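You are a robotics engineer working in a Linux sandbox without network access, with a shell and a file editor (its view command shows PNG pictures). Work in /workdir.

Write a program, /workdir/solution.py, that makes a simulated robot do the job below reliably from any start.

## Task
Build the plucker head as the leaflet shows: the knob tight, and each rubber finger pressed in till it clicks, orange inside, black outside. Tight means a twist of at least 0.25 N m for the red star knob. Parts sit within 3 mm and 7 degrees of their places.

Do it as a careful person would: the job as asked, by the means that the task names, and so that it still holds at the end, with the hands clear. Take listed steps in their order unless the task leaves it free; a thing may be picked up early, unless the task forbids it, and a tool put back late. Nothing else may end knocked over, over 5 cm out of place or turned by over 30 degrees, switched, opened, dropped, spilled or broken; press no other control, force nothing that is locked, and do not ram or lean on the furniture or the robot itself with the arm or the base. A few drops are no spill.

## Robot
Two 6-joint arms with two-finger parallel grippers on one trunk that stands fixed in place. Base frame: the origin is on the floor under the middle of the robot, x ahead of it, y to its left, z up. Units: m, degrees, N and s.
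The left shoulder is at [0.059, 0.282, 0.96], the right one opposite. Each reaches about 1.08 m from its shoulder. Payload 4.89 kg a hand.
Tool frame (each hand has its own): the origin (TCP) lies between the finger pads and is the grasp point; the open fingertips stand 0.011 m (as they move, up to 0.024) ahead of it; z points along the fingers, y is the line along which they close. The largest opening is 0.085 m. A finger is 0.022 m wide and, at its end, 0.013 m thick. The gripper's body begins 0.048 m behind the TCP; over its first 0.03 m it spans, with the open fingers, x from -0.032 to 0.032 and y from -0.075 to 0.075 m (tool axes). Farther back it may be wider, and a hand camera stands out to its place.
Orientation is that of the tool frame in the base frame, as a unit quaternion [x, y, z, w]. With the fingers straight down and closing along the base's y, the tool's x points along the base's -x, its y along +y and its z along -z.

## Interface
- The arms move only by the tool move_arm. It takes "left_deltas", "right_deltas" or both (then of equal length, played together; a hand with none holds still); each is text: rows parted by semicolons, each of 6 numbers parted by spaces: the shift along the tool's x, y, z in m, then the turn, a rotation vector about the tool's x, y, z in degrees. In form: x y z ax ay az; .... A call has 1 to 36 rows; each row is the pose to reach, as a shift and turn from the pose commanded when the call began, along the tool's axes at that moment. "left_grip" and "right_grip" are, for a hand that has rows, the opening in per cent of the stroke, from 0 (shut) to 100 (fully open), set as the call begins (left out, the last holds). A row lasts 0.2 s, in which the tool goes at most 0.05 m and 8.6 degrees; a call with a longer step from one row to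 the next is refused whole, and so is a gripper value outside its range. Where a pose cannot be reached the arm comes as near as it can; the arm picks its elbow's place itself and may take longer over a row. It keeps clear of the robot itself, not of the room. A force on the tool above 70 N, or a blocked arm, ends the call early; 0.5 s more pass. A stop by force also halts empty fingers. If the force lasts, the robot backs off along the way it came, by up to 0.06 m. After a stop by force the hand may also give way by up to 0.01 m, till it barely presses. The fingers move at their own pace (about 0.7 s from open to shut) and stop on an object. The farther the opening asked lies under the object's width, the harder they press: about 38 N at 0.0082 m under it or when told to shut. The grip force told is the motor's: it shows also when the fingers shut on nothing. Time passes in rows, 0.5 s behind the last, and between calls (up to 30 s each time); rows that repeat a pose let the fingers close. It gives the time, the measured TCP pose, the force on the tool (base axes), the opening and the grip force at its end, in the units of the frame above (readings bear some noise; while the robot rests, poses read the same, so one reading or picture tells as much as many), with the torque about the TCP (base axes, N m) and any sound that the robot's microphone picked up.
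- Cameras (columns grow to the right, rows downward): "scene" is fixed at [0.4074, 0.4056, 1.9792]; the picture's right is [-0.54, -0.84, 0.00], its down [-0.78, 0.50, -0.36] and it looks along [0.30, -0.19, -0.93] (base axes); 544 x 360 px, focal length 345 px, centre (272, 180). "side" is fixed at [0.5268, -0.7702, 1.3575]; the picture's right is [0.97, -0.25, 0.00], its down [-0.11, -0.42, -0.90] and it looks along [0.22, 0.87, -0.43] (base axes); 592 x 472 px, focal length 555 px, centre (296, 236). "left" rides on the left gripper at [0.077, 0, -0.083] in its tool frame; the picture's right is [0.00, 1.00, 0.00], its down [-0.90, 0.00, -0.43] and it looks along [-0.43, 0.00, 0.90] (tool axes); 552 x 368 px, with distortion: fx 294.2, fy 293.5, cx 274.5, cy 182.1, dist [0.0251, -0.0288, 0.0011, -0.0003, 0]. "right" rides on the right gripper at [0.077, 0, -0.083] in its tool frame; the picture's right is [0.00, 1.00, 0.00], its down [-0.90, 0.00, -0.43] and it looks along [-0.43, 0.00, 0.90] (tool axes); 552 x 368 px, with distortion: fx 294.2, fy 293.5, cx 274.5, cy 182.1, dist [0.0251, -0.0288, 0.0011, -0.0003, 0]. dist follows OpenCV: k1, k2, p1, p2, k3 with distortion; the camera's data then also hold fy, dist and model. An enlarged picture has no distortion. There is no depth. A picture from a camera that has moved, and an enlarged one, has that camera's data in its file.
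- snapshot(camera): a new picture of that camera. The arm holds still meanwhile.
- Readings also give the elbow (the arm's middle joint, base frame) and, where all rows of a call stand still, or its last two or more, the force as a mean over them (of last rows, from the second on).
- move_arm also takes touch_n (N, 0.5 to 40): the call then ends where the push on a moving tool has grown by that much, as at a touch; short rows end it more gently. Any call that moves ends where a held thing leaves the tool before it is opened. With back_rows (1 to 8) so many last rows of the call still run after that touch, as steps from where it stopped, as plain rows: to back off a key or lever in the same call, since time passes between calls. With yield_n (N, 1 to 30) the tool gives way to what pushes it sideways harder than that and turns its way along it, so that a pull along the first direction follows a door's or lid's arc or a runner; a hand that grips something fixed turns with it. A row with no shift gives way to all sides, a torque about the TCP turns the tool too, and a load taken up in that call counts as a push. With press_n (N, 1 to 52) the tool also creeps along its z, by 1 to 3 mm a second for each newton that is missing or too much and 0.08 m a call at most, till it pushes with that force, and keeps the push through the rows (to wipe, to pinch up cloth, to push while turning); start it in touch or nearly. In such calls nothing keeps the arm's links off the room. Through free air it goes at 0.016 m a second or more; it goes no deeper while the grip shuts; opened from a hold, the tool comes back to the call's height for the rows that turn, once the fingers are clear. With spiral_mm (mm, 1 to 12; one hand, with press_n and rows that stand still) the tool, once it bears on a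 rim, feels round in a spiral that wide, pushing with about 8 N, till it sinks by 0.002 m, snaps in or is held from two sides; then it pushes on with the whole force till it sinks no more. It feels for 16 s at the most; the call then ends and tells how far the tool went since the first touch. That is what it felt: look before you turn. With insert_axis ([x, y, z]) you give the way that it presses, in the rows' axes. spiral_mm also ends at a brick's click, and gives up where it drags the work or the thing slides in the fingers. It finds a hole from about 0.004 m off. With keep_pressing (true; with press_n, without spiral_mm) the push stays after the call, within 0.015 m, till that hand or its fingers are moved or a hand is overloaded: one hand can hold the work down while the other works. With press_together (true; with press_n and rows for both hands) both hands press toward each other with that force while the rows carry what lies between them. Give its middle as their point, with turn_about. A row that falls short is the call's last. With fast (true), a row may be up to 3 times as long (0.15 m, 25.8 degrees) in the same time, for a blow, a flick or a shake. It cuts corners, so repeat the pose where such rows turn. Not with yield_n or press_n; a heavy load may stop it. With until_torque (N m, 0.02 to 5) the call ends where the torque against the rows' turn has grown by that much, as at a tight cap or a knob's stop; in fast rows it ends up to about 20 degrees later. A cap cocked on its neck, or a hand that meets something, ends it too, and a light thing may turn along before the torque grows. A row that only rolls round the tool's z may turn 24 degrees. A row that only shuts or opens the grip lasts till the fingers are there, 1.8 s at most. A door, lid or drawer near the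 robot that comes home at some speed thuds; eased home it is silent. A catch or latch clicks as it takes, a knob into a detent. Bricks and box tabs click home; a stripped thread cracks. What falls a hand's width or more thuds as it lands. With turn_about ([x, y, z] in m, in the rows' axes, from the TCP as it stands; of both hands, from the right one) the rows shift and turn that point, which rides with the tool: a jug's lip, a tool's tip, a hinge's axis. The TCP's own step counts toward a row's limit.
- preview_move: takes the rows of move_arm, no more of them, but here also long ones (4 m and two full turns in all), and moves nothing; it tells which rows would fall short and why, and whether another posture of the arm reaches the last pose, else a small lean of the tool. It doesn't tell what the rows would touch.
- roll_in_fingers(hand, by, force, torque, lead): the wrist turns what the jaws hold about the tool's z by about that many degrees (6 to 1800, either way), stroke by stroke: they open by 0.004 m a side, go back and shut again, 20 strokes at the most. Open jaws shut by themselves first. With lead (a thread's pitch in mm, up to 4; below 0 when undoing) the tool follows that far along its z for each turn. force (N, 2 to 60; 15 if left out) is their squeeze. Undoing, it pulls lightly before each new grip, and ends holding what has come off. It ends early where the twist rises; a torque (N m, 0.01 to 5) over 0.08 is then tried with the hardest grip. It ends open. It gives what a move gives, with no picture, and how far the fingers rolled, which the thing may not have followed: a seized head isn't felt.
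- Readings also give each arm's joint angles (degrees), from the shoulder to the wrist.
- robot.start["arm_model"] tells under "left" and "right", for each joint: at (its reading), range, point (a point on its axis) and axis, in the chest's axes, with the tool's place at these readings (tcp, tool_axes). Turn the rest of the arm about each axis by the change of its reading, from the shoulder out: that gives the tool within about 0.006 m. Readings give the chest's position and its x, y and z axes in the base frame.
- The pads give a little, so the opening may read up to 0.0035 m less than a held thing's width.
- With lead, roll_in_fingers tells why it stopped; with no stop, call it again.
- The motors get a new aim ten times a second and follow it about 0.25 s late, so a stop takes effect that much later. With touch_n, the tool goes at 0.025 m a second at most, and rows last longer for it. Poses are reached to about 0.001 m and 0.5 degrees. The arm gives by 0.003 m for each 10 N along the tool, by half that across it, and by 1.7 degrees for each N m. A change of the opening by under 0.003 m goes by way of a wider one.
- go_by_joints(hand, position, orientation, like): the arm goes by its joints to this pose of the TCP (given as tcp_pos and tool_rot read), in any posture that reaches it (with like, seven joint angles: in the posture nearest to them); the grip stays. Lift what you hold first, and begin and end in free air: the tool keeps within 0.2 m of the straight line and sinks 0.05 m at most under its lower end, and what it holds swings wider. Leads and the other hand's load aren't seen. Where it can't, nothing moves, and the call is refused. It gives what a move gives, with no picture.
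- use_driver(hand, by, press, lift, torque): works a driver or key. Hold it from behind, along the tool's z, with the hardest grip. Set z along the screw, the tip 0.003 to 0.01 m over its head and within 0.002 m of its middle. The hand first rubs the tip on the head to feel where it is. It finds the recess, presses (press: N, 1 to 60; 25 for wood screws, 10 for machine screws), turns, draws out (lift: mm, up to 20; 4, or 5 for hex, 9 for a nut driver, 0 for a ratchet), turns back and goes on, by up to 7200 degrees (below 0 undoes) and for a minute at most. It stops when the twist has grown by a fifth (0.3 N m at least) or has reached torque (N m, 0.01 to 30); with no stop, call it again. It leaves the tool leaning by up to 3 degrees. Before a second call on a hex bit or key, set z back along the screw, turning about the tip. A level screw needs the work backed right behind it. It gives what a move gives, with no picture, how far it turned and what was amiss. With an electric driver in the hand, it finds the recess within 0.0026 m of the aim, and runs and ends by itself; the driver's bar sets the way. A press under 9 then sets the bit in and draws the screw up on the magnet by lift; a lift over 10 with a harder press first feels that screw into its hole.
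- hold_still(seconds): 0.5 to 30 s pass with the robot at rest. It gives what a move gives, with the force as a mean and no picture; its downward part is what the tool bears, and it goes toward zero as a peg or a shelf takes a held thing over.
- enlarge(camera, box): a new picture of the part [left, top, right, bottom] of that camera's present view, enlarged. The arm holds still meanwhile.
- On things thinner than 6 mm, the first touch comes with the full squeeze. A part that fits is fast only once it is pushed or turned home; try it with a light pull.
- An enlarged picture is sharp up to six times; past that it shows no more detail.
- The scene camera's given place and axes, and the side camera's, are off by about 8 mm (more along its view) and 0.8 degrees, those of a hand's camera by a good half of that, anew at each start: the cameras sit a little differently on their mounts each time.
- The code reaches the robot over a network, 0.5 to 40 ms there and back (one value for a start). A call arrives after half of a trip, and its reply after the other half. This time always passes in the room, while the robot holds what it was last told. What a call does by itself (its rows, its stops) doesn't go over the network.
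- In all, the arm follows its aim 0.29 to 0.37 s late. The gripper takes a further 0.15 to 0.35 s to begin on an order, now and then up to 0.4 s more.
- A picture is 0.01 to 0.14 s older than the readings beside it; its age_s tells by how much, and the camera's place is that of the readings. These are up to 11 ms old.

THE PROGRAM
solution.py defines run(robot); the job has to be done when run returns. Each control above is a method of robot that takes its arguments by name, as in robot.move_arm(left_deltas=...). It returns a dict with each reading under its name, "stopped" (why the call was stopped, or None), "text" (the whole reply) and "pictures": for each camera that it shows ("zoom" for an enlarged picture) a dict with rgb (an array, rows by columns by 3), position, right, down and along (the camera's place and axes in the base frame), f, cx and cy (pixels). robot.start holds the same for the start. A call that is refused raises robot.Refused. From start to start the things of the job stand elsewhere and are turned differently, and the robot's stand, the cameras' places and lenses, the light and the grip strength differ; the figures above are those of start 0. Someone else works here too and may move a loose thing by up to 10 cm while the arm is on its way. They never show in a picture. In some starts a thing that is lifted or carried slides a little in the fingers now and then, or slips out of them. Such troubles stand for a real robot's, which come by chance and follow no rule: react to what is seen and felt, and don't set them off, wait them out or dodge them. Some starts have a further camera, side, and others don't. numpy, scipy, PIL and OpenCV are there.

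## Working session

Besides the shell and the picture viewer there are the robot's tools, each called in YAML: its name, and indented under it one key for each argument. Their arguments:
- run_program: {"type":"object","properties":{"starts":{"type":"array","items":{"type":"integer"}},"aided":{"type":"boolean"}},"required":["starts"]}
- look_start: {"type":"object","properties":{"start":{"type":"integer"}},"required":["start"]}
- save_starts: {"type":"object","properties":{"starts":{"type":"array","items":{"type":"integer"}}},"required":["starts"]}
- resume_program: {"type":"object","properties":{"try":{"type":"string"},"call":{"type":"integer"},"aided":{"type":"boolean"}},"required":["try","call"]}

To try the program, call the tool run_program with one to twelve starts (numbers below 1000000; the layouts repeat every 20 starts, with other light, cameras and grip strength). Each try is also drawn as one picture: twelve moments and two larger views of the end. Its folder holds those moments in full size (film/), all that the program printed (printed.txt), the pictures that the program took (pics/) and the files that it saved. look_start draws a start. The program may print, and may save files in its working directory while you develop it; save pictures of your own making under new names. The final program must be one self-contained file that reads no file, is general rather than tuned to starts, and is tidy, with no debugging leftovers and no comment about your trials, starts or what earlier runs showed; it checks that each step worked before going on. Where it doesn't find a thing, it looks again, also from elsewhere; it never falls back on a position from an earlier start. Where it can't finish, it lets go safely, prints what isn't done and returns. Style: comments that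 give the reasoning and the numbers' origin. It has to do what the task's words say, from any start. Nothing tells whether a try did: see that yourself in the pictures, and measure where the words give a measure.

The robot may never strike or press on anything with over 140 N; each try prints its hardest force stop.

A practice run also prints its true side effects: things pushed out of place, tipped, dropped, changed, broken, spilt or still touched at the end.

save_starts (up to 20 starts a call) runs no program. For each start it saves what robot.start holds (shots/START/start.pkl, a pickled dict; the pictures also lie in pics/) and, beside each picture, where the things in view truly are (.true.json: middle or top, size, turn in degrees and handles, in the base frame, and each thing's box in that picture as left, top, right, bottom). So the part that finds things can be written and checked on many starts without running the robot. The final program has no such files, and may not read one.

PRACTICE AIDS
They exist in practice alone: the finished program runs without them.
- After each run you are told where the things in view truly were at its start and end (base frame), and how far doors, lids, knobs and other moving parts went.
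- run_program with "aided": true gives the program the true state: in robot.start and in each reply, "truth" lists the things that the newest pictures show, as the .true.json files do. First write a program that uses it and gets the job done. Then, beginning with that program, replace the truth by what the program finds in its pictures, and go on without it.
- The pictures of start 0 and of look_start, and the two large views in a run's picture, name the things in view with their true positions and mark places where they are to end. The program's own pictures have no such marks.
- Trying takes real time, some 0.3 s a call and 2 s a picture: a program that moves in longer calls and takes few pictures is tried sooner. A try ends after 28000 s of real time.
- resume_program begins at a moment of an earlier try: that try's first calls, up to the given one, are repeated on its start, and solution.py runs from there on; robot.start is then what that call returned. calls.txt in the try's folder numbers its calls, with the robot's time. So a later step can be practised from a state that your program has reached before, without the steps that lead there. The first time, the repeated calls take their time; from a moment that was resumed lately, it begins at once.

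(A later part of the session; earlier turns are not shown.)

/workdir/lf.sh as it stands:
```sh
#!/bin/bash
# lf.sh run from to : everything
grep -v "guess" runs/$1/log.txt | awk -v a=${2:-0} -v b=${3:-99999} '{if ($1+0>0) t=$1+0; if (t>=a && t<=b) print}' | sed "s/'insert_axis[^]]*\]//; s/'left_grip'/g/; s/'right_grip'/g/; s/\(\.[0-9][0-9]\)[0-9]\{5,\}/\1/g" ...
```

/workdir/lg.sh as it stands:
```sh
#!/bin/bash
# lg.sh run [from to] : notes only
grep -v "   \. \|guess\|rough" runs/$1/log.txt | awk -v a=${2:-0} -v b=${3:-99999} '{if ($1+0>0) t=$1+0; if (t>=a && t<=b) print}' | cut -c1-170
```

```bash
cd /workdir && ./lg.sh 037_start3 | grep -v "^ *\(orange\|black\)\|tray\|rack\|pairs\|fingers\|  taken\|in hand\|inspect\| \[0" | awk '$1>400' | cut -c1-150
```

```text
 409.5 calibrate right 0.93 plate [738.7 -26.2 888.1] tilt 0.1 yaw 0.6 [ 2.   -0.46 -0.49] [ 0.5   0.24 -0.2 ]
 436.7 CHOICE orange [ 760.1 -143.7  839.7] tilt 0.2 yaw 0.0 -> orange [739.7 -72.2 890.1] tilt 0.0 yaw 0.0 right 0.00 None
 467.4 last look right orange [ 759.8 -144.   840.2] tilt 0.1 yaw 0.0 0.90 [-0.17 -0.51  0.49] cost 1.30
 473.9 lifted [-0.24  0.06  0.07]
 477.9 INJECT carry right orange [745.7 -89.2 983.7] tilt 0.4 yaw -44.5
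 480.9 MISHAP the orange part left the right hand
 509.7 CHOICE orange [ 858.4 -136.9  839.7] tilt 0.5 yaw -0.0 -> orange [738.8  19.4 890.2] tilt 0.0 yaw 0.0 right 7.50 None
 547.0 last look right orange [ 857.9 -137.5  840.4] tilt 0.5 yaw -0.0 0.90 [-0.45 -0.67  0.72] cost 0.10
 554.7 lifted [ 0.01  0.19 -0.07]
 556.2 delivery right orange [738.8  19.4 890.2] tilt 0.0 yaw 0.0 cost 0.00 spin 27
 565.9 fed orange [738.6  18.6 890.9] tilt 0.7 yaw 15.2 [-0.24 -0.75  0.72] True
 568.3 CHOICE orange [ 685.7 -529.3  839.5] tilt 0.6 yaw 0.0 -> orange [739.7 -72.2 890.1] tilt 0.0 yaw 0.0 right 0.00 None
 576.2 last look right orange [ 684.5 -529.3  840.4] tilt 0.5 yaw 0.0 0.90 [-1.17 -0.23  0.88] cost 0.00
 582.8 lifted [-0.18  0.04 -0.25]
 584.5 delivery right orange [739.7 -72.2 890.1] tilt 0.0 yaw 0.0 cost 0.00 spin 26
 590.6 MISHAP the right arm was stopped: stopped in row 3 (right hand): the force on the tool passed its limit at 70 N (the readings are from after th
 591.6 delivery right orange [ 739.9 -167.   840. ] tilt 0.0 yaw 0.0 cost 0.00 spin 25
 634.7 CHOICE orange [ 739.1 -165.1  839.8] tilt 0.2 yaw -0.0 -> orange [739.7 -72.2 890.1] tilt 0.0 yaw 0.0 right 0.00 None
 672.0 last look right orange [ 738.7 -165.6  840.5] tilt 0.3 yaw -0.0 0.90 [-0.49 -0.61  0.71] cost 0.00
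 678.6 lifted [-0.18 -0.05  0.06]
 679.8 MISHAP the orange finger slides in the jaws
 711.1 CHOICE orange [ 738.6 -161.6  839.6] tilt 0.4 yaw -0.0 -> orange [739.7 -72.2 890.1] tilt 0.0 yaw 0.0 right 0.00 None
 749.7 last look right orange [ 738.2 -162.3  840.4] tilt 0.3 yaw -0.0 0.90 [-0.3  -0.73  0.8 ] cost 0.10
 756.2 lifted [-0.17  0.04 -0.06]
 757.9 delivery right orange [739.7 -72.2 890.1] tilt 0.0 yaw 0.0 cost 0.40 spin 22
 784.8 fed orange [739.6 -71.9 886.7] tilt 0.4 yaw -41.5 [-0.17  0.28 -3.4 ] False
 786.9 delivery right orange [739.7 -72.2 890.1] tilt 0.0 yaw 0.0 cost 0.60 spin 20
 811.7 fed orange [737.8 -63.8 843.3] tilt 3.7 yaw -60.5 [ -1.9    8.48 -46.8 ] False
 813.8 delivery right orange [739.7 -72.2 890.1] tilt 0.0 yaw 0.0 cost 0.60 spin 20
 842.0 fed orange [746.  -71.7 835.2] tilt 0.4 yaw -60.2 [  6.31   0.56 -54.93] False
 844.1 MISHAP the orange finger does not click in
 851.8 INJECT carry right orange [ 740.7 -130.2  950.8] tilt 0.3 yaw -51.3
 855.3 MISHAP the orange part left the right hand
 917.6 closer black [ 838.3 -140.8  852.6] tilt 93.3 yaw -33.5 
 917.6 CHOICE orange [ 743.  -472.5  839.2] tilt 0.5 yaw 0.0 -> orange [739.7 -72.2 890.1] tilt 0.0 yaw 0.0 right 0.00 None
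 933.5 last look right orange [ 742.  -472.8  840.1] tilt 0.3 yaw 0.0 0.90 [-0.91 -0.44  0.85] cost 0.00
 940.1 lifted [-0.03  0.09 -0.25]
 941.9 delivery right orange [739.7 -72.2 890.1] tilt 0.0 yaw 0.0 cost 0.00 spin 26
 953.8 fed orange [738.3 -72.9 890.4] tilt 0.1 yaw 30.2 [-1.45 -0.7   0.28] True
 956.2 ASIDE orange [ 935.4 -106.8  854.4] tilt 93.5 yaw 165.9 left 0.00 42.48
 962.8 last look right orange [ 935.6 -107.4  854.5] tilt 93.5 yaw 165.7 0.90 [ 0.25 -0.39  0.18] cost 42.50
 969.7 lifted [-0.32  0.04 -0.55]
 971.4 handover cost 0.70 [ 0.67 -0.07  1.07] [-0.57  0.64 -0.52] [-0.09  0.15  0.98]
 992.2 delivery left orange [759.9 113.  840. ] tilt 0.0 yaw 0.0 cost 0.00 spin 22
1004.3 CHOICE orange [759.7 112.  840.2] tilt 0.0 yaw 0.0 -> orange [785.1 -26.  890.1] tilt 0.0 yaw 0.0 left 15.00 None
1009.0 last look left orange [759.6 112.7 840.3] tilt 0.3 yaw 0.0 0.91 [-0.27  0.75  0.08] cost 0.30
1015.7 lifted [-0.22 -0.07 -0.57]
1017.4 delivery left orange [785.1 -26.  890.1] tilt 0.0 yaw 0.0 cost 0.00 spin 20
1026.9 fed orange [784.7 -26.8 890.6] tilt 0.3 yaw -14.9 [-0.36 -0.84  0.51] True
1029.4 CHOICE orange [ 823.3 -105.9  855. ] tilt 94.4 yaw -26.3 -> orange [693.5 -26.9 890.3] tilt 0.0 yaw 0.0 left 0.00 None
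1041.2 last look right orange [ 823.2 -105.8  855.2] tilt 94.6 yaw -26.4 0.91 [-0.19  0.09  0.09] cost 10.60
1049.4 lifted [ 0.26 -0.18 -0.07]
1071.9 delivery left orange [693.5 -26.9 890.3] tilt 0.0 yaw 0.0 cost 0.00 spin 21
1081.8 fed orange [689.9 -26.  893.5] tilt 0.1 yaw 29.2 [-3.6   0.95  3.29] True
1084.2 CHOICE black [ 837.4 -141.5  854.5] tilt 94.0 yaw -33.0 -> black [709.2  44.1 890.3] tilt 0.0 yaw 0.0 left 0.00 None
1101.0 last look right black [ 837.1 -141.5  855.3] tilt 94.5 yaw -33.0 0.92 [-0.39 -0.03  0.37] cost 11.20
1109.2 lifted [-0.06 -0.16 -0.51]
1131.6 delivery left black [709.2  44.1 890.3] tilt 0.0 yaw 0.0 cost 0.00 spin 21
1140.5 fed black [708.8  44.6 890.5] tilt 0.3 yaw 37.4 [-0.37  0.49  0.19] True
1142.9 CHOICE black [ 627.8 -232.6  838.9] tilt 0.5 yaw 0.0 -> black [810.4 -55.  890. ] tilt 0.0 yaw 0.0 left 22.50 None
1152.3 last look left black [ 627.3 -233.3  839.6] tilt 0.4 yaw 0.0 0.85 [-0.53 -0.5   0.64] cost 0.60
1160.1 lifted [ 0.28  0.03 -0.07]
1161.5 MISHAP the black finger slides in the jaws
1192.4 CHOICE black [ 627.  -232.5  839.2] tilt 0.5 yaw 0.0 -> black [810.4 -55.  890. ] tilt 0.0 yaw 0.0 left 22.50 None
1227.5 last look left black [ 626.5 -233.5  839.7] tilt 0.2 yaw 0.0 0.90 [-0.56 -0.8   0.51] cost 0.80
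1234.4 lifted [-0.09 -0.03 -0.31]
1236.1 delivery left black [810.4 -55.  890. ] tilt 0.0 yaw 0.0 cost 0.10 spin 19
1247.4 fed black [809.7 -54.8 890.4] tilt 0.2 yaw 21.9 [-0.76  0.26  0.42] True
1250.0 CHOICE black [ 839.3 -517.3  838.1] tilt 0.7 yaw 0.0 -> black [809.8   3.7 890. ] tilt 0.0 yaw 0.0 right 15.00 None
1262.7 last look right black [ 838.7 -518.1  839. ] tilt 0.6 yaw 0.0 0.91 [-0.59 -0.72  0.89] cost 0.30
1270.4 lifted [ 0.05  0.11 -0.14]
1271.5 MISHAP the black finger slides in the jaws
1304.1 CHOICE black [ 649.3 -143.3  839.4] tilt 0.3 yaw 0.0 -> black [809.8   3.7 890. ] tilt 0.0 yaw 0.0 right 15.00 None
1342.0 last look right black [ 648.6 -144.   839.8] tilt 0.2 yaw -0.0 0.87 [-0.67 -0.62  0.4 ] cost 0.30
1350.0 lifted [ 0.15 -0.13 -0.44]
1351.7 delivery right black [809.8   3.7 890. ] tilt 0.0 yaw 0.0 cost 0.40 spin 30
1362.1 fed black [809.3   2.7 889.8] tilt 0.2 yaw 31.2 [-0.51 -1.   -0.23] True
1365.0 CHOICE black [ 839.1 -518.4  838. ] tilt 0.5 yaw 0.0 -> black [767.9  44.7 890.2] tilt 0.0 yaw 0.0 right 15.00 None
1372.8 last look right black [ 838.4 -519.1  839. ] tilt 0.4 yaw 0.0 0.91 [-0.62 -0.59  1.02] cost 0.40
1380.5 lifted [-0.33  0.09 -0.53]
1382.2 delivery right black [767.9  44.7 890.2] tilt 0.0 yaw 0.0 cost 0.00 spin 28
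1393.6 fed black [766.9  44.3 890.9] tilt 0.2 yaw 66.5 [-0.96 -0.4   0.75] True
1396.1 CHOICE black [ 635.4 -497.4  838.5] tilt 0.8 yaw 0.0 -> black [668.1   2.2 890.3] tilt 0.0 yaw 0.0 right 0.00 None
1404.2 last look right black [ 634.9 -497.7  839.1] tilt 0.5 yaw 0.0 0.90 [-0.64 -0.18  0.6 ] cost 0.00
1410.7 lifted [-0.06 -0.02 -0.25]
1412.4 delivery right black [668.1   2.2 890.3] tilt 0.0 yaw 0.0 cost 0.50 spin 22
1424.4 fed black [667.2   1.9 889.6] tilt 0.4 yaw 7.4 [-0.89 -0.28 -0.75] True
1427.5 CHOICE black [ 623.3 -316.4  838.8] tilt 0.4 yaw 0.0 -> black [769.4 -97.  890. ] tilt 0.0 yaw 0.0 right 0.00 None
1435.3 last look right black [ 622.4 -316.9  839.4] tilt 0.3 yaw 0.0 0.90 [-0.92 -0.43  0.58] cost 0.00
1442.9 lifted [-0.11  0.26 -0.37]
1447.1 INJECT carry right black [ 752.7 -122.3 1019.2] tilt 0.1 yaw 0.5
1450.1 MISHAP the black part left the right hand
1516.4 closer black [ 745.6 -139.6  849.6] tilt 74.7 yaw -77.9 
1516.4 CHOICE black [ 745.5 -140.1  849.6] tilt 73.6 yaw -78.2 -> black [668.7 -56.5 890.3] tilt 0.0 yaw 0.0 left 0.00 None
1528.8 last look right black [ 745.9 -140.7  849.8] tilt 73.8 yaw -78.3 0.75 [ 0.28 -0.69  0.06] cost 6.20
1536.1 lifted [-0.21  0.23 -0.07]
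1537.9 handover cost 2.40 [ 0.67 -0.06  1.09] [-0.51  0.84 -0.19] [-0.09  0.15  0.98]
1549.1 MISHAP the left arm does not reach its aim
1620.8 closer black [ 735.5 -131.4  849.5] tilt 78.0 yaw -105.2 
1620.8 CHOICE black [ 734.6 -131.8  850.2] tilt 77.5 yaw -105.5 -> black [668.7 -56.5 890.3] tilt 0.0 yaw 0.0 left 0.00 None
1632.8 last look right black [ 735.1 -132.1  849.9] tilt 76.8 yaw -105.6 0.91 [ 0.39 -0.21  0.23] cost 3.70
1641.2 lifted [ 0.17 -0.14 -0.07]
1644.0 handover cost 3.90 [ 0.67 -0.06  1.08] [-0.54  0.78 -0.32] [-0.09  0.15  0.98]
1663.9 delivery left black [668.7 -56.5 890.3] tilt 0.0 yaw 0.0 cost 0.20 spin 24
1675.8 fed black [650.8 -59.4 910.9] tilt 3.0 yaw -86.3 [-17.89  -2.86  20.62] False
1678.0 delivery left black [668.7 -56.5 890.3] tilt 0.0 yaw 0.0 cost 0.20 spin 24
1693.2 fed black [636.1 -52.9 889.4] tilt 6.7 yaw -88.1 [-32.62   3.57  -0.88] False
1695.3 delivery left black [668.7 -56.5 890.3] tilt 0.0 yaw 0.0 cost 0.20 spin 24
1720.1 fed black [669.3 -47.5 903.8] tilt 2.2 yaw -94.9 [ 0.56  9.02 13.5 ] False
1722.2 MISHAP the black finger does not click in
1722.2 delivery left black [779.9 113.  840. ] tilt 0.0 yaw 0.0 cost 0.20 spin 19
1732.9 delivery left black [759.9 173.  840. ] tilt 0.0 yaw 0.0 cost 0.00 spin 23
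1743.2 delivery left black [779.9 173.  840. ] tilt 0.0 yaw 0.0 cost 0.00 spin 23
1751.7 delivery left black [799.9 173.  840. ] tilt 0.0 yaw 0.0 cost 0.00 spin 23
1761.2 MISHAP there is no free place for the finger
1761.2 delivery left black [779.9 113.  840. ] tilt 0.0 yaw 0.0 cost 0.20 spin 19
1772.0 delivery left black [759.9 173.  840. ] tilt 0.0 yaw 0.0 cost 0.00 spin 23
1782.1 delivery left black [779.9 173.  840. ] tilt 0.0 yaw 0.0 cost 0.00 spin 23
1791.8 delivery left black [799.9 173.  840. ] tilt 0.0 yaw 0.0 cost 0.00 spin 23
1801.3 MISHAP there is no free place for the finger
1801.3 delivery left black [779.9 113.  840. ] tilt 0.0 yaw 0.0 cost 0.20 spin 19
1813.3 delivery left black [759.9 173.  840. ] tilt 0.0 yaw 0.0 cost 0.00 spin 23
1823.4 delivery left black [779.9 173.  840. ] tilt 0.0 yaw 0.0 cost 0.00 spin 23
1831.7 delivery left black [799.9 173.  840. ] tilt 0.0 yaw 0.0 cost 0.00 spin 23
1840.1 MISHAP there is no free place for the finger
1840.1 delivery left black [759.9 173.  840. ] tilt 0.0 yaw 0.0 cost 0.00 spin 23
1851.4 delivery left black [779.9 113.  840. ] tilt 0.0 yaw 0.0 cost 0.20 spin 19
1860.1 delivery left black [779.9 173.  840. ] tilt 0.0 yaw 0.0 cost 0.00 spin 23
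1870.5 delivery left black [799.9 173.  840. ] tilt 0.0 yaw 0.0 cost 0.00 spin 23
1879.1 MISHAP there is no free place for the finger
1879.1 delivery left black [759.9 173.  840. ] tilt 0.0 yaw 0.0 cost 0.00 spin 23
1890.2 delivery left black [779.9 173.  840. ] tilt 0.0 yaw 0.0 cost 0.00 spin 23
1899.8 delivery left black [779.9 113.  840. ] tilt 0.0 yaw 0.0 cost 0.30 spin 19
1909.5 delivery left black [799.9 173.  840. ] tilt 0.0 yaw 0.0 cost 0.00 spin 23
1917.7 MISHAP there is no free place for the finger
1917.7 delivery left black [779.9 113.  840. ] tilt 0.0 yaw 0.0 cost 0.20 spin 19
1928.3 delivery left black [759.9 173.  840. ] tilt 0.0 yaw 0.0 cost 0.00 spin 23
```

View /workdir/runs/037_start3/film.png

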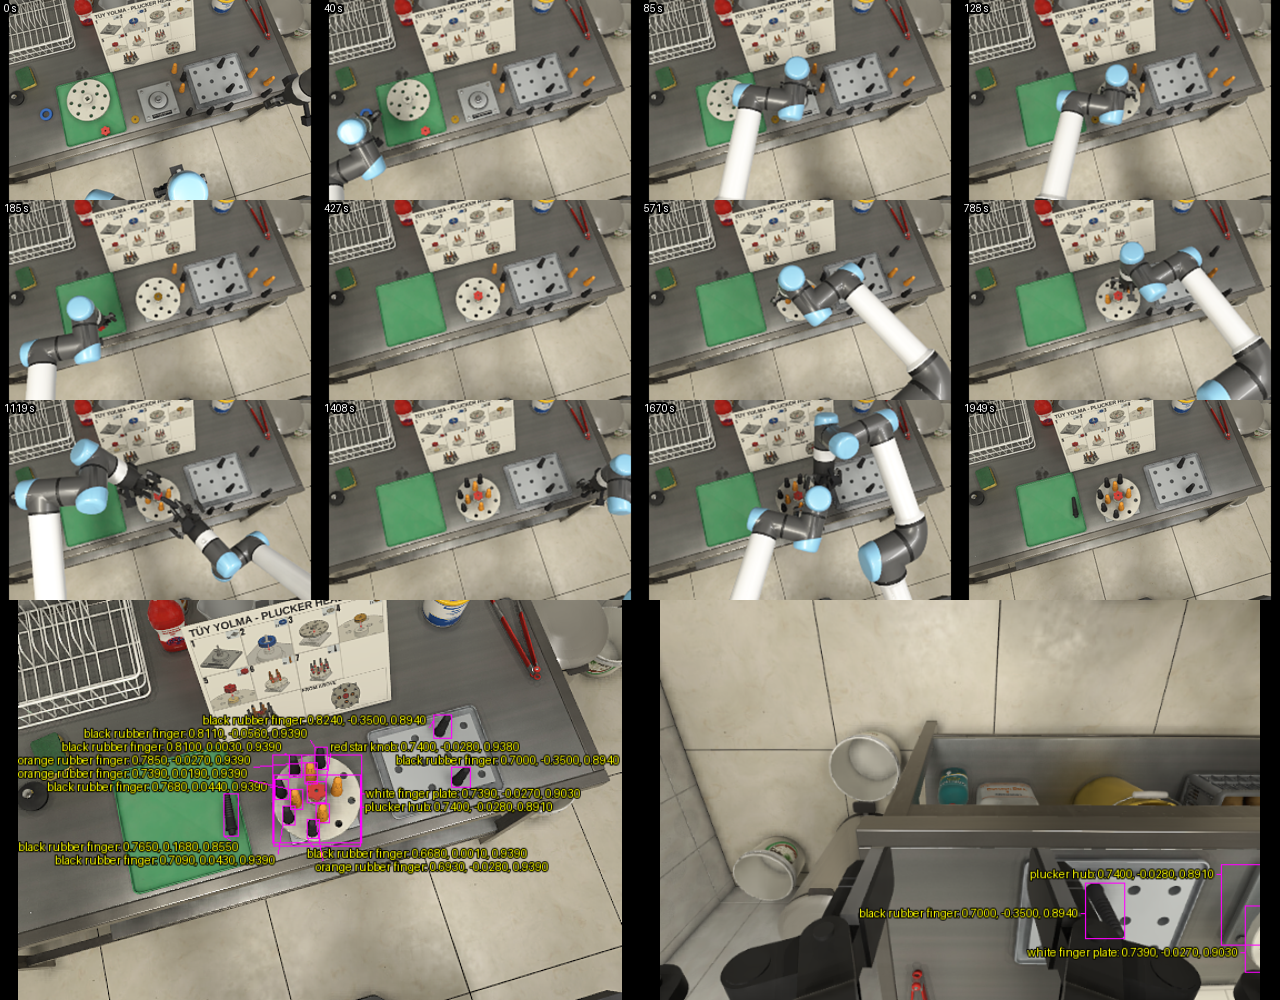

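```bash
cd /workdir && (./lf.sh 037_start3 584 592; ./lf.sh 037_start3 674 681;  ./lf.sh 037_start3 1156 1162; ./lf.sh 037_start3 1266 1272; ./lf.sh 037_start3 1534 1550;  ./lf.sh 037_start3 1640 1700) | cut -c1-200 | sed "s/\['stops so.*//"; ls runs/037_start3/v*_16[4-9]*.jpg
```

```text
 584.5    . r n=5  p=[ 681.2 -527.7 1113.6] F=[-0.2  0.7 -0.1] T=[0.0, -0.02, -0.02] o=18.1  
 584.5 in hand orange as is 0.79 opening 18.10
 584.5 delivery right orange [739.7 -72.2 890.1] tilt 0.0 yaw 0.0 cost 0.00 spin 26
 588.0    . r n=12  p=[ 739.7  -73.9 1112.1] F=[ 0.   0.3 -0.3] T=[0.01, 0.02, 0.01] o=18.1  
 588.0 in hand orange as is 0.39 opening 18.10
 588.0      taken 0.00 0.80 [ 0.44  1.13 -1.08] [-0.27 -1.16 -0.03]
 589.4    . r n=2  p=[ 740.1  -72.6 1089. ] F=[-0.1 -0.5 -1. ] T=[0.02, 0.0, 0.0] o=18.1  
 590.6    . r n=3  p=[ 740.9  -71.4 1035.1] F=[0.1 0.5 4.1] T=[-0.02, -0.04, -0.01] o=21.4 stopped in row 3 (right hand): the force on the tool passed its limit at 70 N (the readings are from after th
 590.6 MISHAP the right arm was stopped: stopped in row 3 (right hand): the force on the tool passed its limit at 70 N (the readings are from after the stop); the commanded pose is now the measured on
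 591.6    . l n=1 {g: 100.0} p=[ 448.9  549.7 1152.9] F=[ 0.1 -0.6  0.3] T=[0.03, -0.02, -0.02] o=85.1  
 591.6 delivery right orange [ 739.9 -167.   840. ] tilt 0.0 yaw 0.0 cost 0.00 spin 25
 675.8    . r n=7 {'touch_n': 6} p=[ 737.9 -165.9  931.8] F=[ 0.1 -0.1 -0.2] T=[0.02, 0.0, -0.01] o=34.1  
 677.1    . r n=1 {g: 0.0} p=[ 737.9 -165.9  931.9] F=[0.  0.  0.3] T=[0.05, 0.03, 0.02] o=18.1  
 678.6    . r n=4  p=[ 738.4 -166.5  949.6] F=[-0.2 -0.   0.1] T=[0.0, 0.01, 0.04] o=16.8  
 678.6 lifted [-0.18 -0.05  0.06]
 679.8    . r n=6 {'touch_n': 3} p=[ 738.9 -166.   947.3] F=[0.7 0.4 1. ] T=[0.02, -0.08, 0.03] o=16.8 stopped in row 3 (right hand): the force on the tool changed by as much as was asked; the command
 679.8 MISHAP the orange finger slides in the jaws
 680.7    . l n=1 {g: 100.0} p=[ 450.7  549.4 1145.6] F=[-0.  -0.2  0.2] T=[0.0, 0.02, -0.03] o=85.1  
1157.3    . l n=7 {'touch_n': 6} p=[ 624.8 -231.8  931.4] F=[-0.4 -0.5 -0.4] T=[0.02, -0.02, -0.04] o=34.1  
1158.6    . l n=1 {g: 0.0} p=[ 624.6 -231.7  931.1] F=[ 0.2  0.2 -0. ] T=[-0.02, 0.0, 0.0] o=18.3  
1160.1    . l n=4  p=[ 625.  -230.7  950.1] F=[ 0.3  0.  -0.1] T=[0.03, 0.02, 0.01] o=17.2  
1160.1 lifted [ 0.28  0.03 -0.07]
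1161.5    . l n=6 {'touch_n': 3} p=[ 624.4 -231.7  943.9] F=[0.9 0.2 0.9] T=[0.02, -0.08, -0.02] o=17.2 stopped in row 4 (left hand): the force on the tool changed by as much as was asked; the command
1161.5 MISHAP the black finger slides in the jaws
1267.5    . r n=7 {'touch_n': 6} p=[ 836.3 -518.1  930.3] F=[0.4 0.5 0. ] T=[0.01, -0.01, 0.02] o=34.1  
1268.9    . r n=1 {g: 0.0} p=[ 836.3 -518.1  930.3] F=[-0.   0.1  0. ] T=[0.01, 0.01, -0.01] o=18.4  
1270.4    . r n=4  p=[ 836.5 -518.2  948.3] F=[ 0.   0.1 -0.1] T=[0.01, -0.01, 0.0] o=16.9  
1270.4 lifted [ 0.05  0.11 -0.14]
1271.5    . r n=6 {'touch_n': 3} p=[ 836.6 -518.2  948.2] F=[ 1.3 -0.8  0.2] T=[0.0, -0.04, 0.02] o=16.9 stopped in row 3 (right hand): the force on the tool changed by as much as was asked; the comma
1271.5 MISHAP the black finger slides in the jaws
1534.6    . r n=1 {g: 0.0} p=[ 753.  -172.8  876.2] F=[0.2 0.  0.1] T=[-0.03, -0.02, 0.01] o=21.4  
1536.1    . r n=4  p=[ 753.  -173.5  893.7] F=[-0.2  0.2 -0.1] T=[0.02, 0.0, -0.03] o=21.4  
1536.1 lifted [-0.21  0.23 -0.07]
1537.9    . r n=5  p=[ 753.3 -172.9 1056.3] F=[-0.1 -0.2 -0.1] T=[-0.02, -0.03, 0.01] o=21.4  
1537.9 in hand black as is 0.67 opening 21.40
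1537.9      taken 0.00 0.87 [-0.02  0.51 -1.09] [0.   0.89 0.52]
1537.9 handover cost 2.40 [ 0.67 -0.06  1.09] [-0.51  0.84 -0.19] [-0.09  0.15  0.98]
1540.6    . r n=22  p=[ 735.3 -152.  1063.3] F=[-0.4  0.   1. ] T=[0.01, -0.06, 0.01] o=21.4  ['right hand out of reach, approached as far as the arm can: row 5 (row 5: joint 3 at its end (1 is at the
1541.5    . r n=17  p=[ 734.7 -151.8 1063.1] F=[-1.2  0.2 -0.2] T=[-0.03, 0.04, -0.01] o=21.4  ['right hand out of reach, approached as far as the arm can: row 1 (row 1: joint 3 at its end (1 is at th
1541.5 in hand black as is 0.74 opening 21.40
1541.5      taken 0.00 0.87 [-0.81 -0.25 -0.37] [-0.    0.04 -0.1 ]
1546.3    . l n=25 {g: 40.0} p=[ 652.9  -89.4 1103.1] F=[-0.3 -0.2  0.4] T=[0.04, 0.02, -0.01] o=33.8  ['left hand out of reach, approached as far as the arm can: row 19 (row 19: the arm would meet th
1547.2    . l n=7  p=[ 653.   -89.4 1103.1] F=[-0.2 -0.2 -0.4] T=[0.0, -0.04, 0.0] o=33.8  ['left hand out of reach, approached as far as the arm can: row 1 (row 1: the arm would meet the other arm; s
1548.2    . l n=7  p=[ 653.   -89.4 1103.1] F=[0.3 0.  0.6] T=[0.0, -0.01, -0.03] o=33.8  ['left hand out of reach, approached as far as the arm can: row 1 (row 1: the arm would meet the other arm; sh
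1549.1    . l n=7  p=[ 653.   -89.4 1103.1] F=[ 0.5 -0.1 -0.4] T=[-0.01, -0.01, 0.02] o=33.8  ['left hand out of reach, approached as far as the arm can: row 1 (row 1: the arm would meet the other arm
1549.1 MISHAP the left arm does not reach its aim
1641.2    . r n=4  p=[ 722.1 -161.9  889.8] F=[ 0.2 -0.1 -0.1] T=[-0.05, -0.03, 0.04] o=22.2  
1641.2 lifted [ 0.17 -0.14 -0.07]
1642.3    . r n=2  p=[ 722.1 -162.   890.8] F=[ 0.5 -0.4  0.2] T=[-0.01, -0.04, 0.0] o=22.2  
1644.0    . r n=5  p=[ 721.4 -160.6 1052.9] F=[-1.1  0.2 -1. ] T=[0.01, -0.01, -0.01] o=21.9  
1644.0 in hand black as is 0.72 opening 21.90
1644.0      taken 0.00 0.84 [-1.18  0.7   1.8 ] [-0.02 -1.57 -0.77]
1644.0      taken 0.00 0.84 [-1.23  0.67  1.85] [-0.01 -1.5  -0.79]
1644.0 handover cost 3.90 [ 0.67 -0.06  1.08] [-0.54  0.78 -0.32] [-0.09  0.15  0.98]
1648.2    . r n=20  p=[ 691.5 -110.5 1069.3] F=[-0.2 -0.7  0.3] T=[0.01, 0.02, 0.03] o=21.9  ['right hand out of reach, approached as far as the arm can: row 11 (row 11: joint 3 at its end (1 is at th
1649.3    . r n=10  p=[ 686.1 -106.5 1069.5] F=[ 0.3  0.  -0.3] T=[0.0, -0.01, 0.02] o=21.9  ['right hand out of reach, approached as far as the arm can: row 2 (row 2: joint 3 at its end (1 is at the 
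1649.3 in hand black as is 0.35 opening 21.90
1649.3      taken 0.00 0.78 [-1.59 -0.41  1.69] [-0.   -1.78 -0.04]
1653.9    . l n=18 {g: 40.0} p=[ 594.3 -130.8 1142.8] F=[ 0.3 -0.3  0.3] T=[0.0, -0.03, 0.03] o=34.2  
1655.0    . l n=2  p=[ 608.4 -127.5 1128.4] F=[0.4 0.6 0.1] T=[0.01, -0.03, -0.02] o=34.2  
1656.1    . l n=2  p=[ 607.6 -127.  1127.3] F=[-0.5 -0.5  0. ] T=[0.02, 0.01, 0.01] o=34.2  
1658.0    . l n=6 {'touch_n': 6} p=[ 625.6 -119.6 1108.5] F=[ 0.  -0.2 -0.5] T=[-0.03, 0.06, -0.03] o=34.2  ['left hand out of reach, approached as far as the arm can: row 4 (row 4: the arm would meet
1659.6    . l n=1 {g: 0.0} p=[ 625.8 -120.  1108.5] F=[-0.2 -0.7 -0.2] T=[-0.05, -0.03, -0.01] o=16.9  
1661.1    . r n=1 {g: 49.41} p=[ 686.1 -106.3 1069.6] F=[0.2 0.4 0.1] T=[0.01, -0.03, 0.02] o=42.3  
1662.0    . r n=3  p=[ 686.  -106.4 1070.7] F=[-1.  -0.1 -0.4] T=[0.04, -0.02, 0.0] o=42.3  ['right hand out of reach, approached as far as the arm can: row 1 (row 1: joint 3 at its end (1 is at the s
1663.0    . r n=14  p=[ 686.  -106.4 1070.6] F=[0.  0.1 0.6] T=[-0.03, 0.02, -0.03] o=42.3  ['right hand out of reach, approached as far as the arm can: row 1 (row 1: the arm would meet the other arm;
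1663.9    . r n=13  p=[ 686.  -106.4 1070.6] F=[-0.5 -0.1 -0.6] T=[-0.03, 0.01, 0.01] o=42.3  ['right hand out of reach, approached as far as the arm can: row 1 (row 1: the arm would meet the other ar
1663.9 in hand black as is 0.35 opening 16.90
1663.9      taken 0.00 0.66 [ 0.78  0.68 -0.2 ] [ 0.33 -1.24  0.04]
1663.9      taken 0.00 0.82 [-3.15  0.77 -0.71] [-0.04  6.44  0.24]
1663.9 delivery left black [668.7 -56.5 890.3] tilt 0.0 yaw 0.0 cost 0.20 spin 24
1666.4    . l n=7  p=[ 660.7  -55.9 1125.3] F=[-0.2 -0.1 -1.1] T=[0.0, 0.0, 0.01] o=16.0  
1666.4 in hand black as is 0.14 opening 16.00
1667.7    . l n=2  p=[ 660.   -56.6 1098.9] F=[-1.   2.5  3.2] T=[-0.04, 0.01, 0.0] o=16.0  
1668.8    . l n=2  p=[ 659.4  -56.6 1098.4] F=[0.4 2.6 3.1] T=[-0.02, -0.03, 0.02] o=16.0  
1670.2    . l n=3  p=[ 659.3  -60.4 1015.1] F=[-3.6  2.8 12.9] T=[-0.21, -0.78, -0.04] o=16.0  
1671.3    . l n=2  p=[ 658.   -57.9 1013. ] F=[-6.9 -1.4 16.2] T=[0.14, -1.18, -0.25] o=16.0  
1675.8    . l n=3 {'press_n': 20, 'spiral_mm': 3, } p=[ 646.9  -59.9 1014.1] F=[-6.2  0.3  9.5] T=[0.06, -1.18, -0.09] o=16.0  ['the left tool went since the first touch: [-0.011, -0.0022, 0.0011]', '
1675.8 fed black [650.8 -59.4 910.9] tilt 3.0 yaw -86.3 [-17.89  -2.86  20.62] False
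1677.0    . l n=2  p=[ 646.9  -59.7 1017.1] F=[-10.4  -1.    4.5] T=[0.14, -1.07, -0.12] o=16.0  
1678.0    . l n=0 pull p=[ 646.9  -59.7 1017.1] F=[-9.6 -0.3  4.5] T=[0.13, -1.01, -0.13] o=16.0  
1678.0 delivery left black [668.7 -56.5 890.3] tilt 0.0 yaw 0.0 cost 0.20 spin 24
1679.6    . l n=4  p=[ 652.2  -57.4 1123.2] F=[ 0.3 -0.7 -0.7] T=[0.01, -0.02, 0.0] o=16.0  
1680.7    . l n=2  p=[ 659.1  -57.2 1124.4] F=[-0.5  0.8  0.2] T=[0.01, 0.03, 0.0] o=16.0  
1680.7 in hand black as is 0.16 opening 16.00
1682.1    . l n=2  p=[ 659.4  -56.8 1099.5] F=[-0.4  2.   1.9] T=[0.01, -0.06, 0.06] o=16.0  
1683.2    . l n=2  p=[ 659.7  -56.9 1098.6] F=[0.5 2.4 3.5] T=[-0.04, -0.04, 0.04] o=16.0  
1684.5    . l n=3  p=[ 659.2  -58.3 1015.1] F=[-4.2  2.9 13.5] T=[-0.24, -0.72, -0.01] o=16.0  
1685.6    . l n=2  p=[ 658.3  -57.4 1012.8] F=[-5.9  2.7 16.5] T=[-0.22, -1.1, -0.04] o=16.0  
1693.2    . l n=3 {'press_n': 26, 'spiral_mm': 5, } p=[638.8 -55.6 992.6] F=[-4.7  0.6 11.8] T=[-0.16, -0.21, 0.03] o=16.0 stopped in row 3 (left hand): it sank and bears again, or is held from two si
1693.2 fed black [636.1 -52.9 889.4] tilt 6.7 yaw -88.1 [-32.62   3.57  -0.88] False
1694.3    . l n=2  p=[638.9 -55.4 997.5] F=[ 0.7 -0.3 -0.5] T=[0.0, 0.01, 0.01] o=16.0  
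1695.3    . l n=0 pull p=[638.9 -55.4 997.8] F=[-0.2 -0.2 -0.2] T=[-0.05, -0.03, 0.0] o=16.0  
1695.3 delivery left black [668.7 -56.5 890.3] tilt 0.0 yaw 0.0 cost 0.20 spin 24
1696.9    . l n=4  p=[ 638.7  -53.6 1124.8] F=[-0.1  0.6 -0.3] T=[0.0, -0.02, 0.0] o=16.0  
1698.0    . l n=2  p=[ 658.9  -58.  1124.8] F=[ 0.7 -0.3  0.5] T=[-0.02, 0.0, -0.02] o=16.0  
1698.0 in hand black as is 0.24 opening 16.00
1699.4    . l n=2  p=[ 659.5  -58.3 1097.4] F=[ 0.7 -0.9 -0.2] T=[-0.01, -0.06, -0.01] o=16.0  
runs/037_start3/v226_1644.jpg
runs/037_start3/v227_1649.jpg
runs/037_start3/v228_1656.jpg
runs/037_start3/v229_1663.jpg
runs/037_start3/v230_1666.jpg
runs/037_start3/v231_1680.jpg
runs/037_start3/v232_1698.jpg
```

```bash
cd /workdir && ./lg.sh 037_start14 | grep -v "^ *\(black\)\|tray\|rack\|pairs\|  taken\|inspect\| \[0" | awk '{if ($1+0>0) t=$1; if (t>480 && t<1150) print}' | cut -c1-150
```

```text
 513.0 calibrate right 0.86 plate [817.5 154.8 888.8] tilt 0.4 yaw 13.2 [ 3.25  0.84 -0.39] [ 0.19 -0.31 -0.35]
 543.0 fingers 
      orange [ 717.9 -328.4  841.5] tilt 0.7 yaw 0.0 0.90 
      orange [ 806.9 -329.4  841.5] tilt 0.9 yaw 0.0 0.89 
      orange [ 630.9 -282.7  841. ] tilt 0.3 yaw -0.0 0.88 
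      orange [678.2  97.5 840.9] tilt 0.3 yaw -0.0 0.82 
 575.1 closer black [ 864.  -163.5  861.4] tilt 97.5 yaw 0.1 
 575.1 CHOICE orange [ 806.9 -329.4  841.5] tilt 0.9 yaw 0.0 -> orange [827.5 109.7 890.8] tilt 0.0 yaw 0.0 right 30.00 None
 585.4 last look right orange [ 805.4 -330.7  840.9] tilt 1.2 yaw 0.0 0.92 [-1.72 -1.18 -0.57] cost 1.10
 592.9 lifted [ 0.13 -0.32 -0.3 ]
 594.4 INJECT rise right orange [ 807.4 -333.3  964.2] tilt 1.1 yaw 0.0
 596.8 MISHAP the orange part left the right hand
 629.3 fingers 
      orange [678.   97.9 841. ] tilt 0.5 yaw -0.0 0.80 
      orange [ 782.4 -357.6  852.7] tilt 82.6 yaw 138.0 0.79 
      orange [ 631.2 -283.   840.3] tilt 1.0 yaw 0.0 0.79 
      orange [ 717.9 -328.6  840.6] tilt 0.7 yaw -0.0 0.76 
 669.6 closer orange [ 782.4 -357.6  852.7] tilt 82.6 yaw 138.0 
      orange [ 781.7 -357.9  853. ] tilt 83.4 yaw 137.8 0.88 
 684.6 closer black [ 864.9 -163.5  860.8] tilt 97.3 yaw -0.0 
 697.4 closer black [ 630.5 -207.7  839.8] tilt 0.4 yaw -0.0 
 697.4 CHOICE orange [ 781.7 -357.9  853. ] tilt 83.4 yaw 137.8 -> orange [806.5 198.9 890.7] tilt 0.0 yaw 0.0 left 0.00 None
 715.0 last look right orange [ 781.7 -358.1  850.9] tilt 81.9 yaw 138.0 0.79 [ 0.06 -0.38 -0.8 ] cost 3.10
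 723.1 lifted [ 0.04  0.08 -0.29]
 724.5 in hand orange as is 0.66 opening 22.60
 724.5 handover cost 0.50 [ 0.75 -0.07  1.05] [-0.41  0.88 -0.25] [-0.21  0.37  0.91]
 728.2 in hand orange as is 0.80 opening 22.60
 744.9 in hand orange as is 0.10 opening 17.80
 744.9 delivery left orange [806.5 198.9 890.7] tilt 0.0 yaw 0.0 cost 0.00 spin 23
 747.4 in hand orange as is 0.74 opening 17.80
 753.8 fed orange [804.  199.6 892.6] tilt 0.3 yaw 6.8 [-2.48  0.73  1.93] True
 756.0 CHOICE orange [ 717.9 -328.6  840.6] tilt 0.7 yaw -0.0 -> orange [772.4 143.8 890.3] tilt 0.0 yaw 0.0 right 22.50 None
 765.3 last look right orange [ 716.2 -329.4  840.8] tilt 0.8 yaw -0.0 0.91 [-1.78 -0.73  0.21] cost 0.60
 771.8 lifted [-0.07 -0.26 -0.47]
 773.5 in hand orange as is 0.81 opening 18.20
 773.5 delivery right orange [772.4 143.8 890.3] tilt 0.0 yaw 0.0 cost 0.20 spin 29
 777.8 in hand orange as is 0.58 opening 18.20
 787.9 CHOICE orange [ 631.2 -283.   840.3] tilt 1.0 yaw 0.0 -> orange [861.5 164.8 891.2] tilt 0.0 yaw 0.0 left 22.50 None
 800.8 last look left orange [ 628.8 -283.6  840.6] tilt 0.9 yaw -0.0 0.91 [-2.15 -0.2   0.26] cost 0.60
 808.4 lifted [ 0.02  0.46 -0.29]
 810.0 in hand orange as is 0.71 opening 17.80
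 814.3 INJECT carry left orange [ 814.8   68.1 1023.2] tilt 0.3 yaw 29.4
 817.5 MISHAP the orange part left the left hand
 847.1 fingers 
      orange [678.5  98.  840.6] tilt 0.9 yaw -0.0 0.92 
 872.0 closer black [ 864.7 -163.4  860.9] tilt 97.1 yaw 0.1 
 872.0 CHOICE orange [678.5  98.  840.6] tilt 0.9 yaw -0.0 -> orange [827.5 109.7 890.8] tilt 0.0 yaw 0.0 left 7.50 None
 884.0 last look left orange [677.  97. 841.] tilt 0.8 yaw -0.0 0.90 [-1.58 -0.51  0.39] cost 0.10
 891.4 lifted [-0.27 -0.27  0.13]
 893.0 in hand orange as is 0.54 opening 17.90
 893.0 delivery left orange [827.5 109.7 890.8] tilt 0.0 yaw 0.0 cost 0.30 spin 22
 896.1 in hand orange as is 0.83 opening 17.90
 918.0 fed orange [828.2 108.8 901.3] tilt 0.4 yaw 0.7 [ 0.69 -0.98 10.5 ] False
 920.1 delivery left orange [827.5 109.7 890.8] tilt 0.0 yaw 0.0 cost 0.30 spin 22
 922.6 in hand orange as is 0.67 opening 17.90
 943.7 fed orange [822.5 107.9 899.5] tilt 1.4 yaw 0.8 [-4.93 -1.8   8.65] False
 945.8 delivery left orange [827.5 109.7 890.8] tilt 0.0 yaw 0.0 cost 0.00 spin 22
 948.3 in hand orange as is 0.16 opening 17.50
 970.6 fed orange [822.5 111.3 897.2] tilt 1.3 yaw -1.5 [-4.96  1.56  6.42] False
 972.6 MISHAP the orange finger does not click in
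 972.6 delivery left orange [737.1  34.3 840. ] tilt 0.0 yaw 0.0 cost 0.00 spin 21
 976.7 in hand orange as is 0.35 opening 17.50
1013.9 fingers 
      orange [738.2  33.  841.6] tilt 0.8 yaw 0.0 0.86 
1037.3 closer black [ 864.1 -163.5  860.6] tilt 97.2 yaw -0.0 
1037.3 CHOICE orange [738.2  33.  841.6] tilt 0.8 yaw 0.0 -> orange [827.5 109.7 890.8] tilt 0.0 yaw 0.0 left 7.50 None
1051.5 last look left orange [736.8  32.6 841.6] tilt 1.0 yaw 0.0 0.90 [-1.63 -0.17  0.05] cost 0.10
1058.8 lifted [-0.27  0.22  0.29]
1060.5 in hand orange as is 0.66 opening 17.60
1060.5 delivery left orange [827.5 109.7 890.8] tilt 0.0 yaw 0.0 cost 0.80 spin 22
1064.1 in hand orange as is 0.85 opening 17.60
1086.1 fed orange [827.7 107.5 902.8] tilt 0.2 yaw 9.3 [ 0.19 -2.28 12.04] False
1088.1 delivery left orange [827.5 109.7 890.8] tilt 0.0 yaw 0.0 cost 0.80 spin 22
1090.6 in hand orange as is 0.71 opening 17.60
1112.6 fed orange [822.8 110.2 896.8] tilt 6.7 yaw 7.4 [-4.62  0.41  6.02] False
1114.7 delivery left orange [827.5 109.7 890.8] tilt 0.0 yaw 0.0 cost 0.00 spin 22
1117.2 in hand orange as is 0.31 opening 17.60
1139.5 fed orange [822.4 107.4 900. ] tilt 0.5 yaw 7.8 [-5.09 -2.3   9.19] False
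1141.6 MISHAP the orange finger does not click in
1141.6 delivery left orange [737.1  34.3 840. ] tilt 0.0 yaw 0.0 cost 0.00 spin 21
1146.0 in hand orange as is 0.03 opening 17.80
```

```bash
cd /workdir && ls runs/037_start14/v*_08[4-9]*.jpg | head -30; grep -c "out of reach" runs/03[5-7]*/log.txt; grep -h "went since" runs/036_start66/log.txt | grep -o "went since.\{45\}" | head -20
```

```text
runs/037_start14/v128_0872.jpg
runs/037_start14/v129_0872.jpg
runs/037_start14/v130_0872.jpg
runs/037_start14/v131_0872.jpg
runs/037_start14/v132_0872.jpg
runs/037_start14/v133_0872.jpg
runs/037_start14/v134_0872.jpg
runs/037_start14/v135_0872.jpg
runs/037_start14/v136_0872.jpg
runs/037_start14/v137_0872.jpg
runs/037_start14/v138_0872.jpg
runs/037_start14/v139_0872.jpg
runs/037_start14/v140_0872.jpg
runs/037_start14/v141_0872.jpg
runs/037_start14/v142_0872.jpg
runs/037_start14/v143_0872.jpg
runs/037_start14/v144_0884.jpg
runs/037_start14/v145_0893.jpg
runs/037_start14/v146_0896.jpg
runs/035_start17/log.txt:0
runs/035_start19/log.txt:0
runs/035_start60/log.txt:0
runs/035_start72/log.txt:0
runs/035_start74/log.txt:0
runs/035_start77/log.txt:0
runs/036_start19/log.txt:0
runs/036_start37/log.txt:0
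runs/036_start39/log.txt:0
runs/036_start59/log.txt:0
runs/036_start66/log.txt:0
runs/036_start79/log.txt:0
runs/037_start0/log.txt:0
runs/037_start11/log.txt:0
runs/037_start14/log.txt:0
runs/037_start16/log.txt:0
runs/037_start18/log.txt:19
runs/037_start3/log.txt:21
runs/037_start5/log.txt:0
runs/037_start8/log.txt:0
went since the first touch: [-0.0015, -0.0001, -0.0003]
went since the first touch: [-0.0002, 0.0001, -0.0001]'
went since the first touch: [-0.0009, -0.0009, -0.0009]
went since the first touch: [-0.0011, -0.0012, -0.0103]
went since the first touch: [-0.0005, -0.0003, -0.0007]
went since the first touch: [0.0023, 0.0008, -0.0008]',
went since the first touch: [-0.0011, -0.0005, -0.0009]
went since the first touch: [0.0001, -0.0001, -0.0008]'
went since the first touch: [0.0001, 0.0001, -0.0008]',
went since the first touch: [0.0009, -0.0007, -0.0008]'
went since the first touch: [0.0012, 0.0002, -0.0094]',
went since the first touch: [-0.0011, 0.0, -0.0102]', '
went since the first touch: [0.0018, 0.0003, -0.0008]',
went since the first touch: [-0.0009, -0.0008, -0.0101]
```

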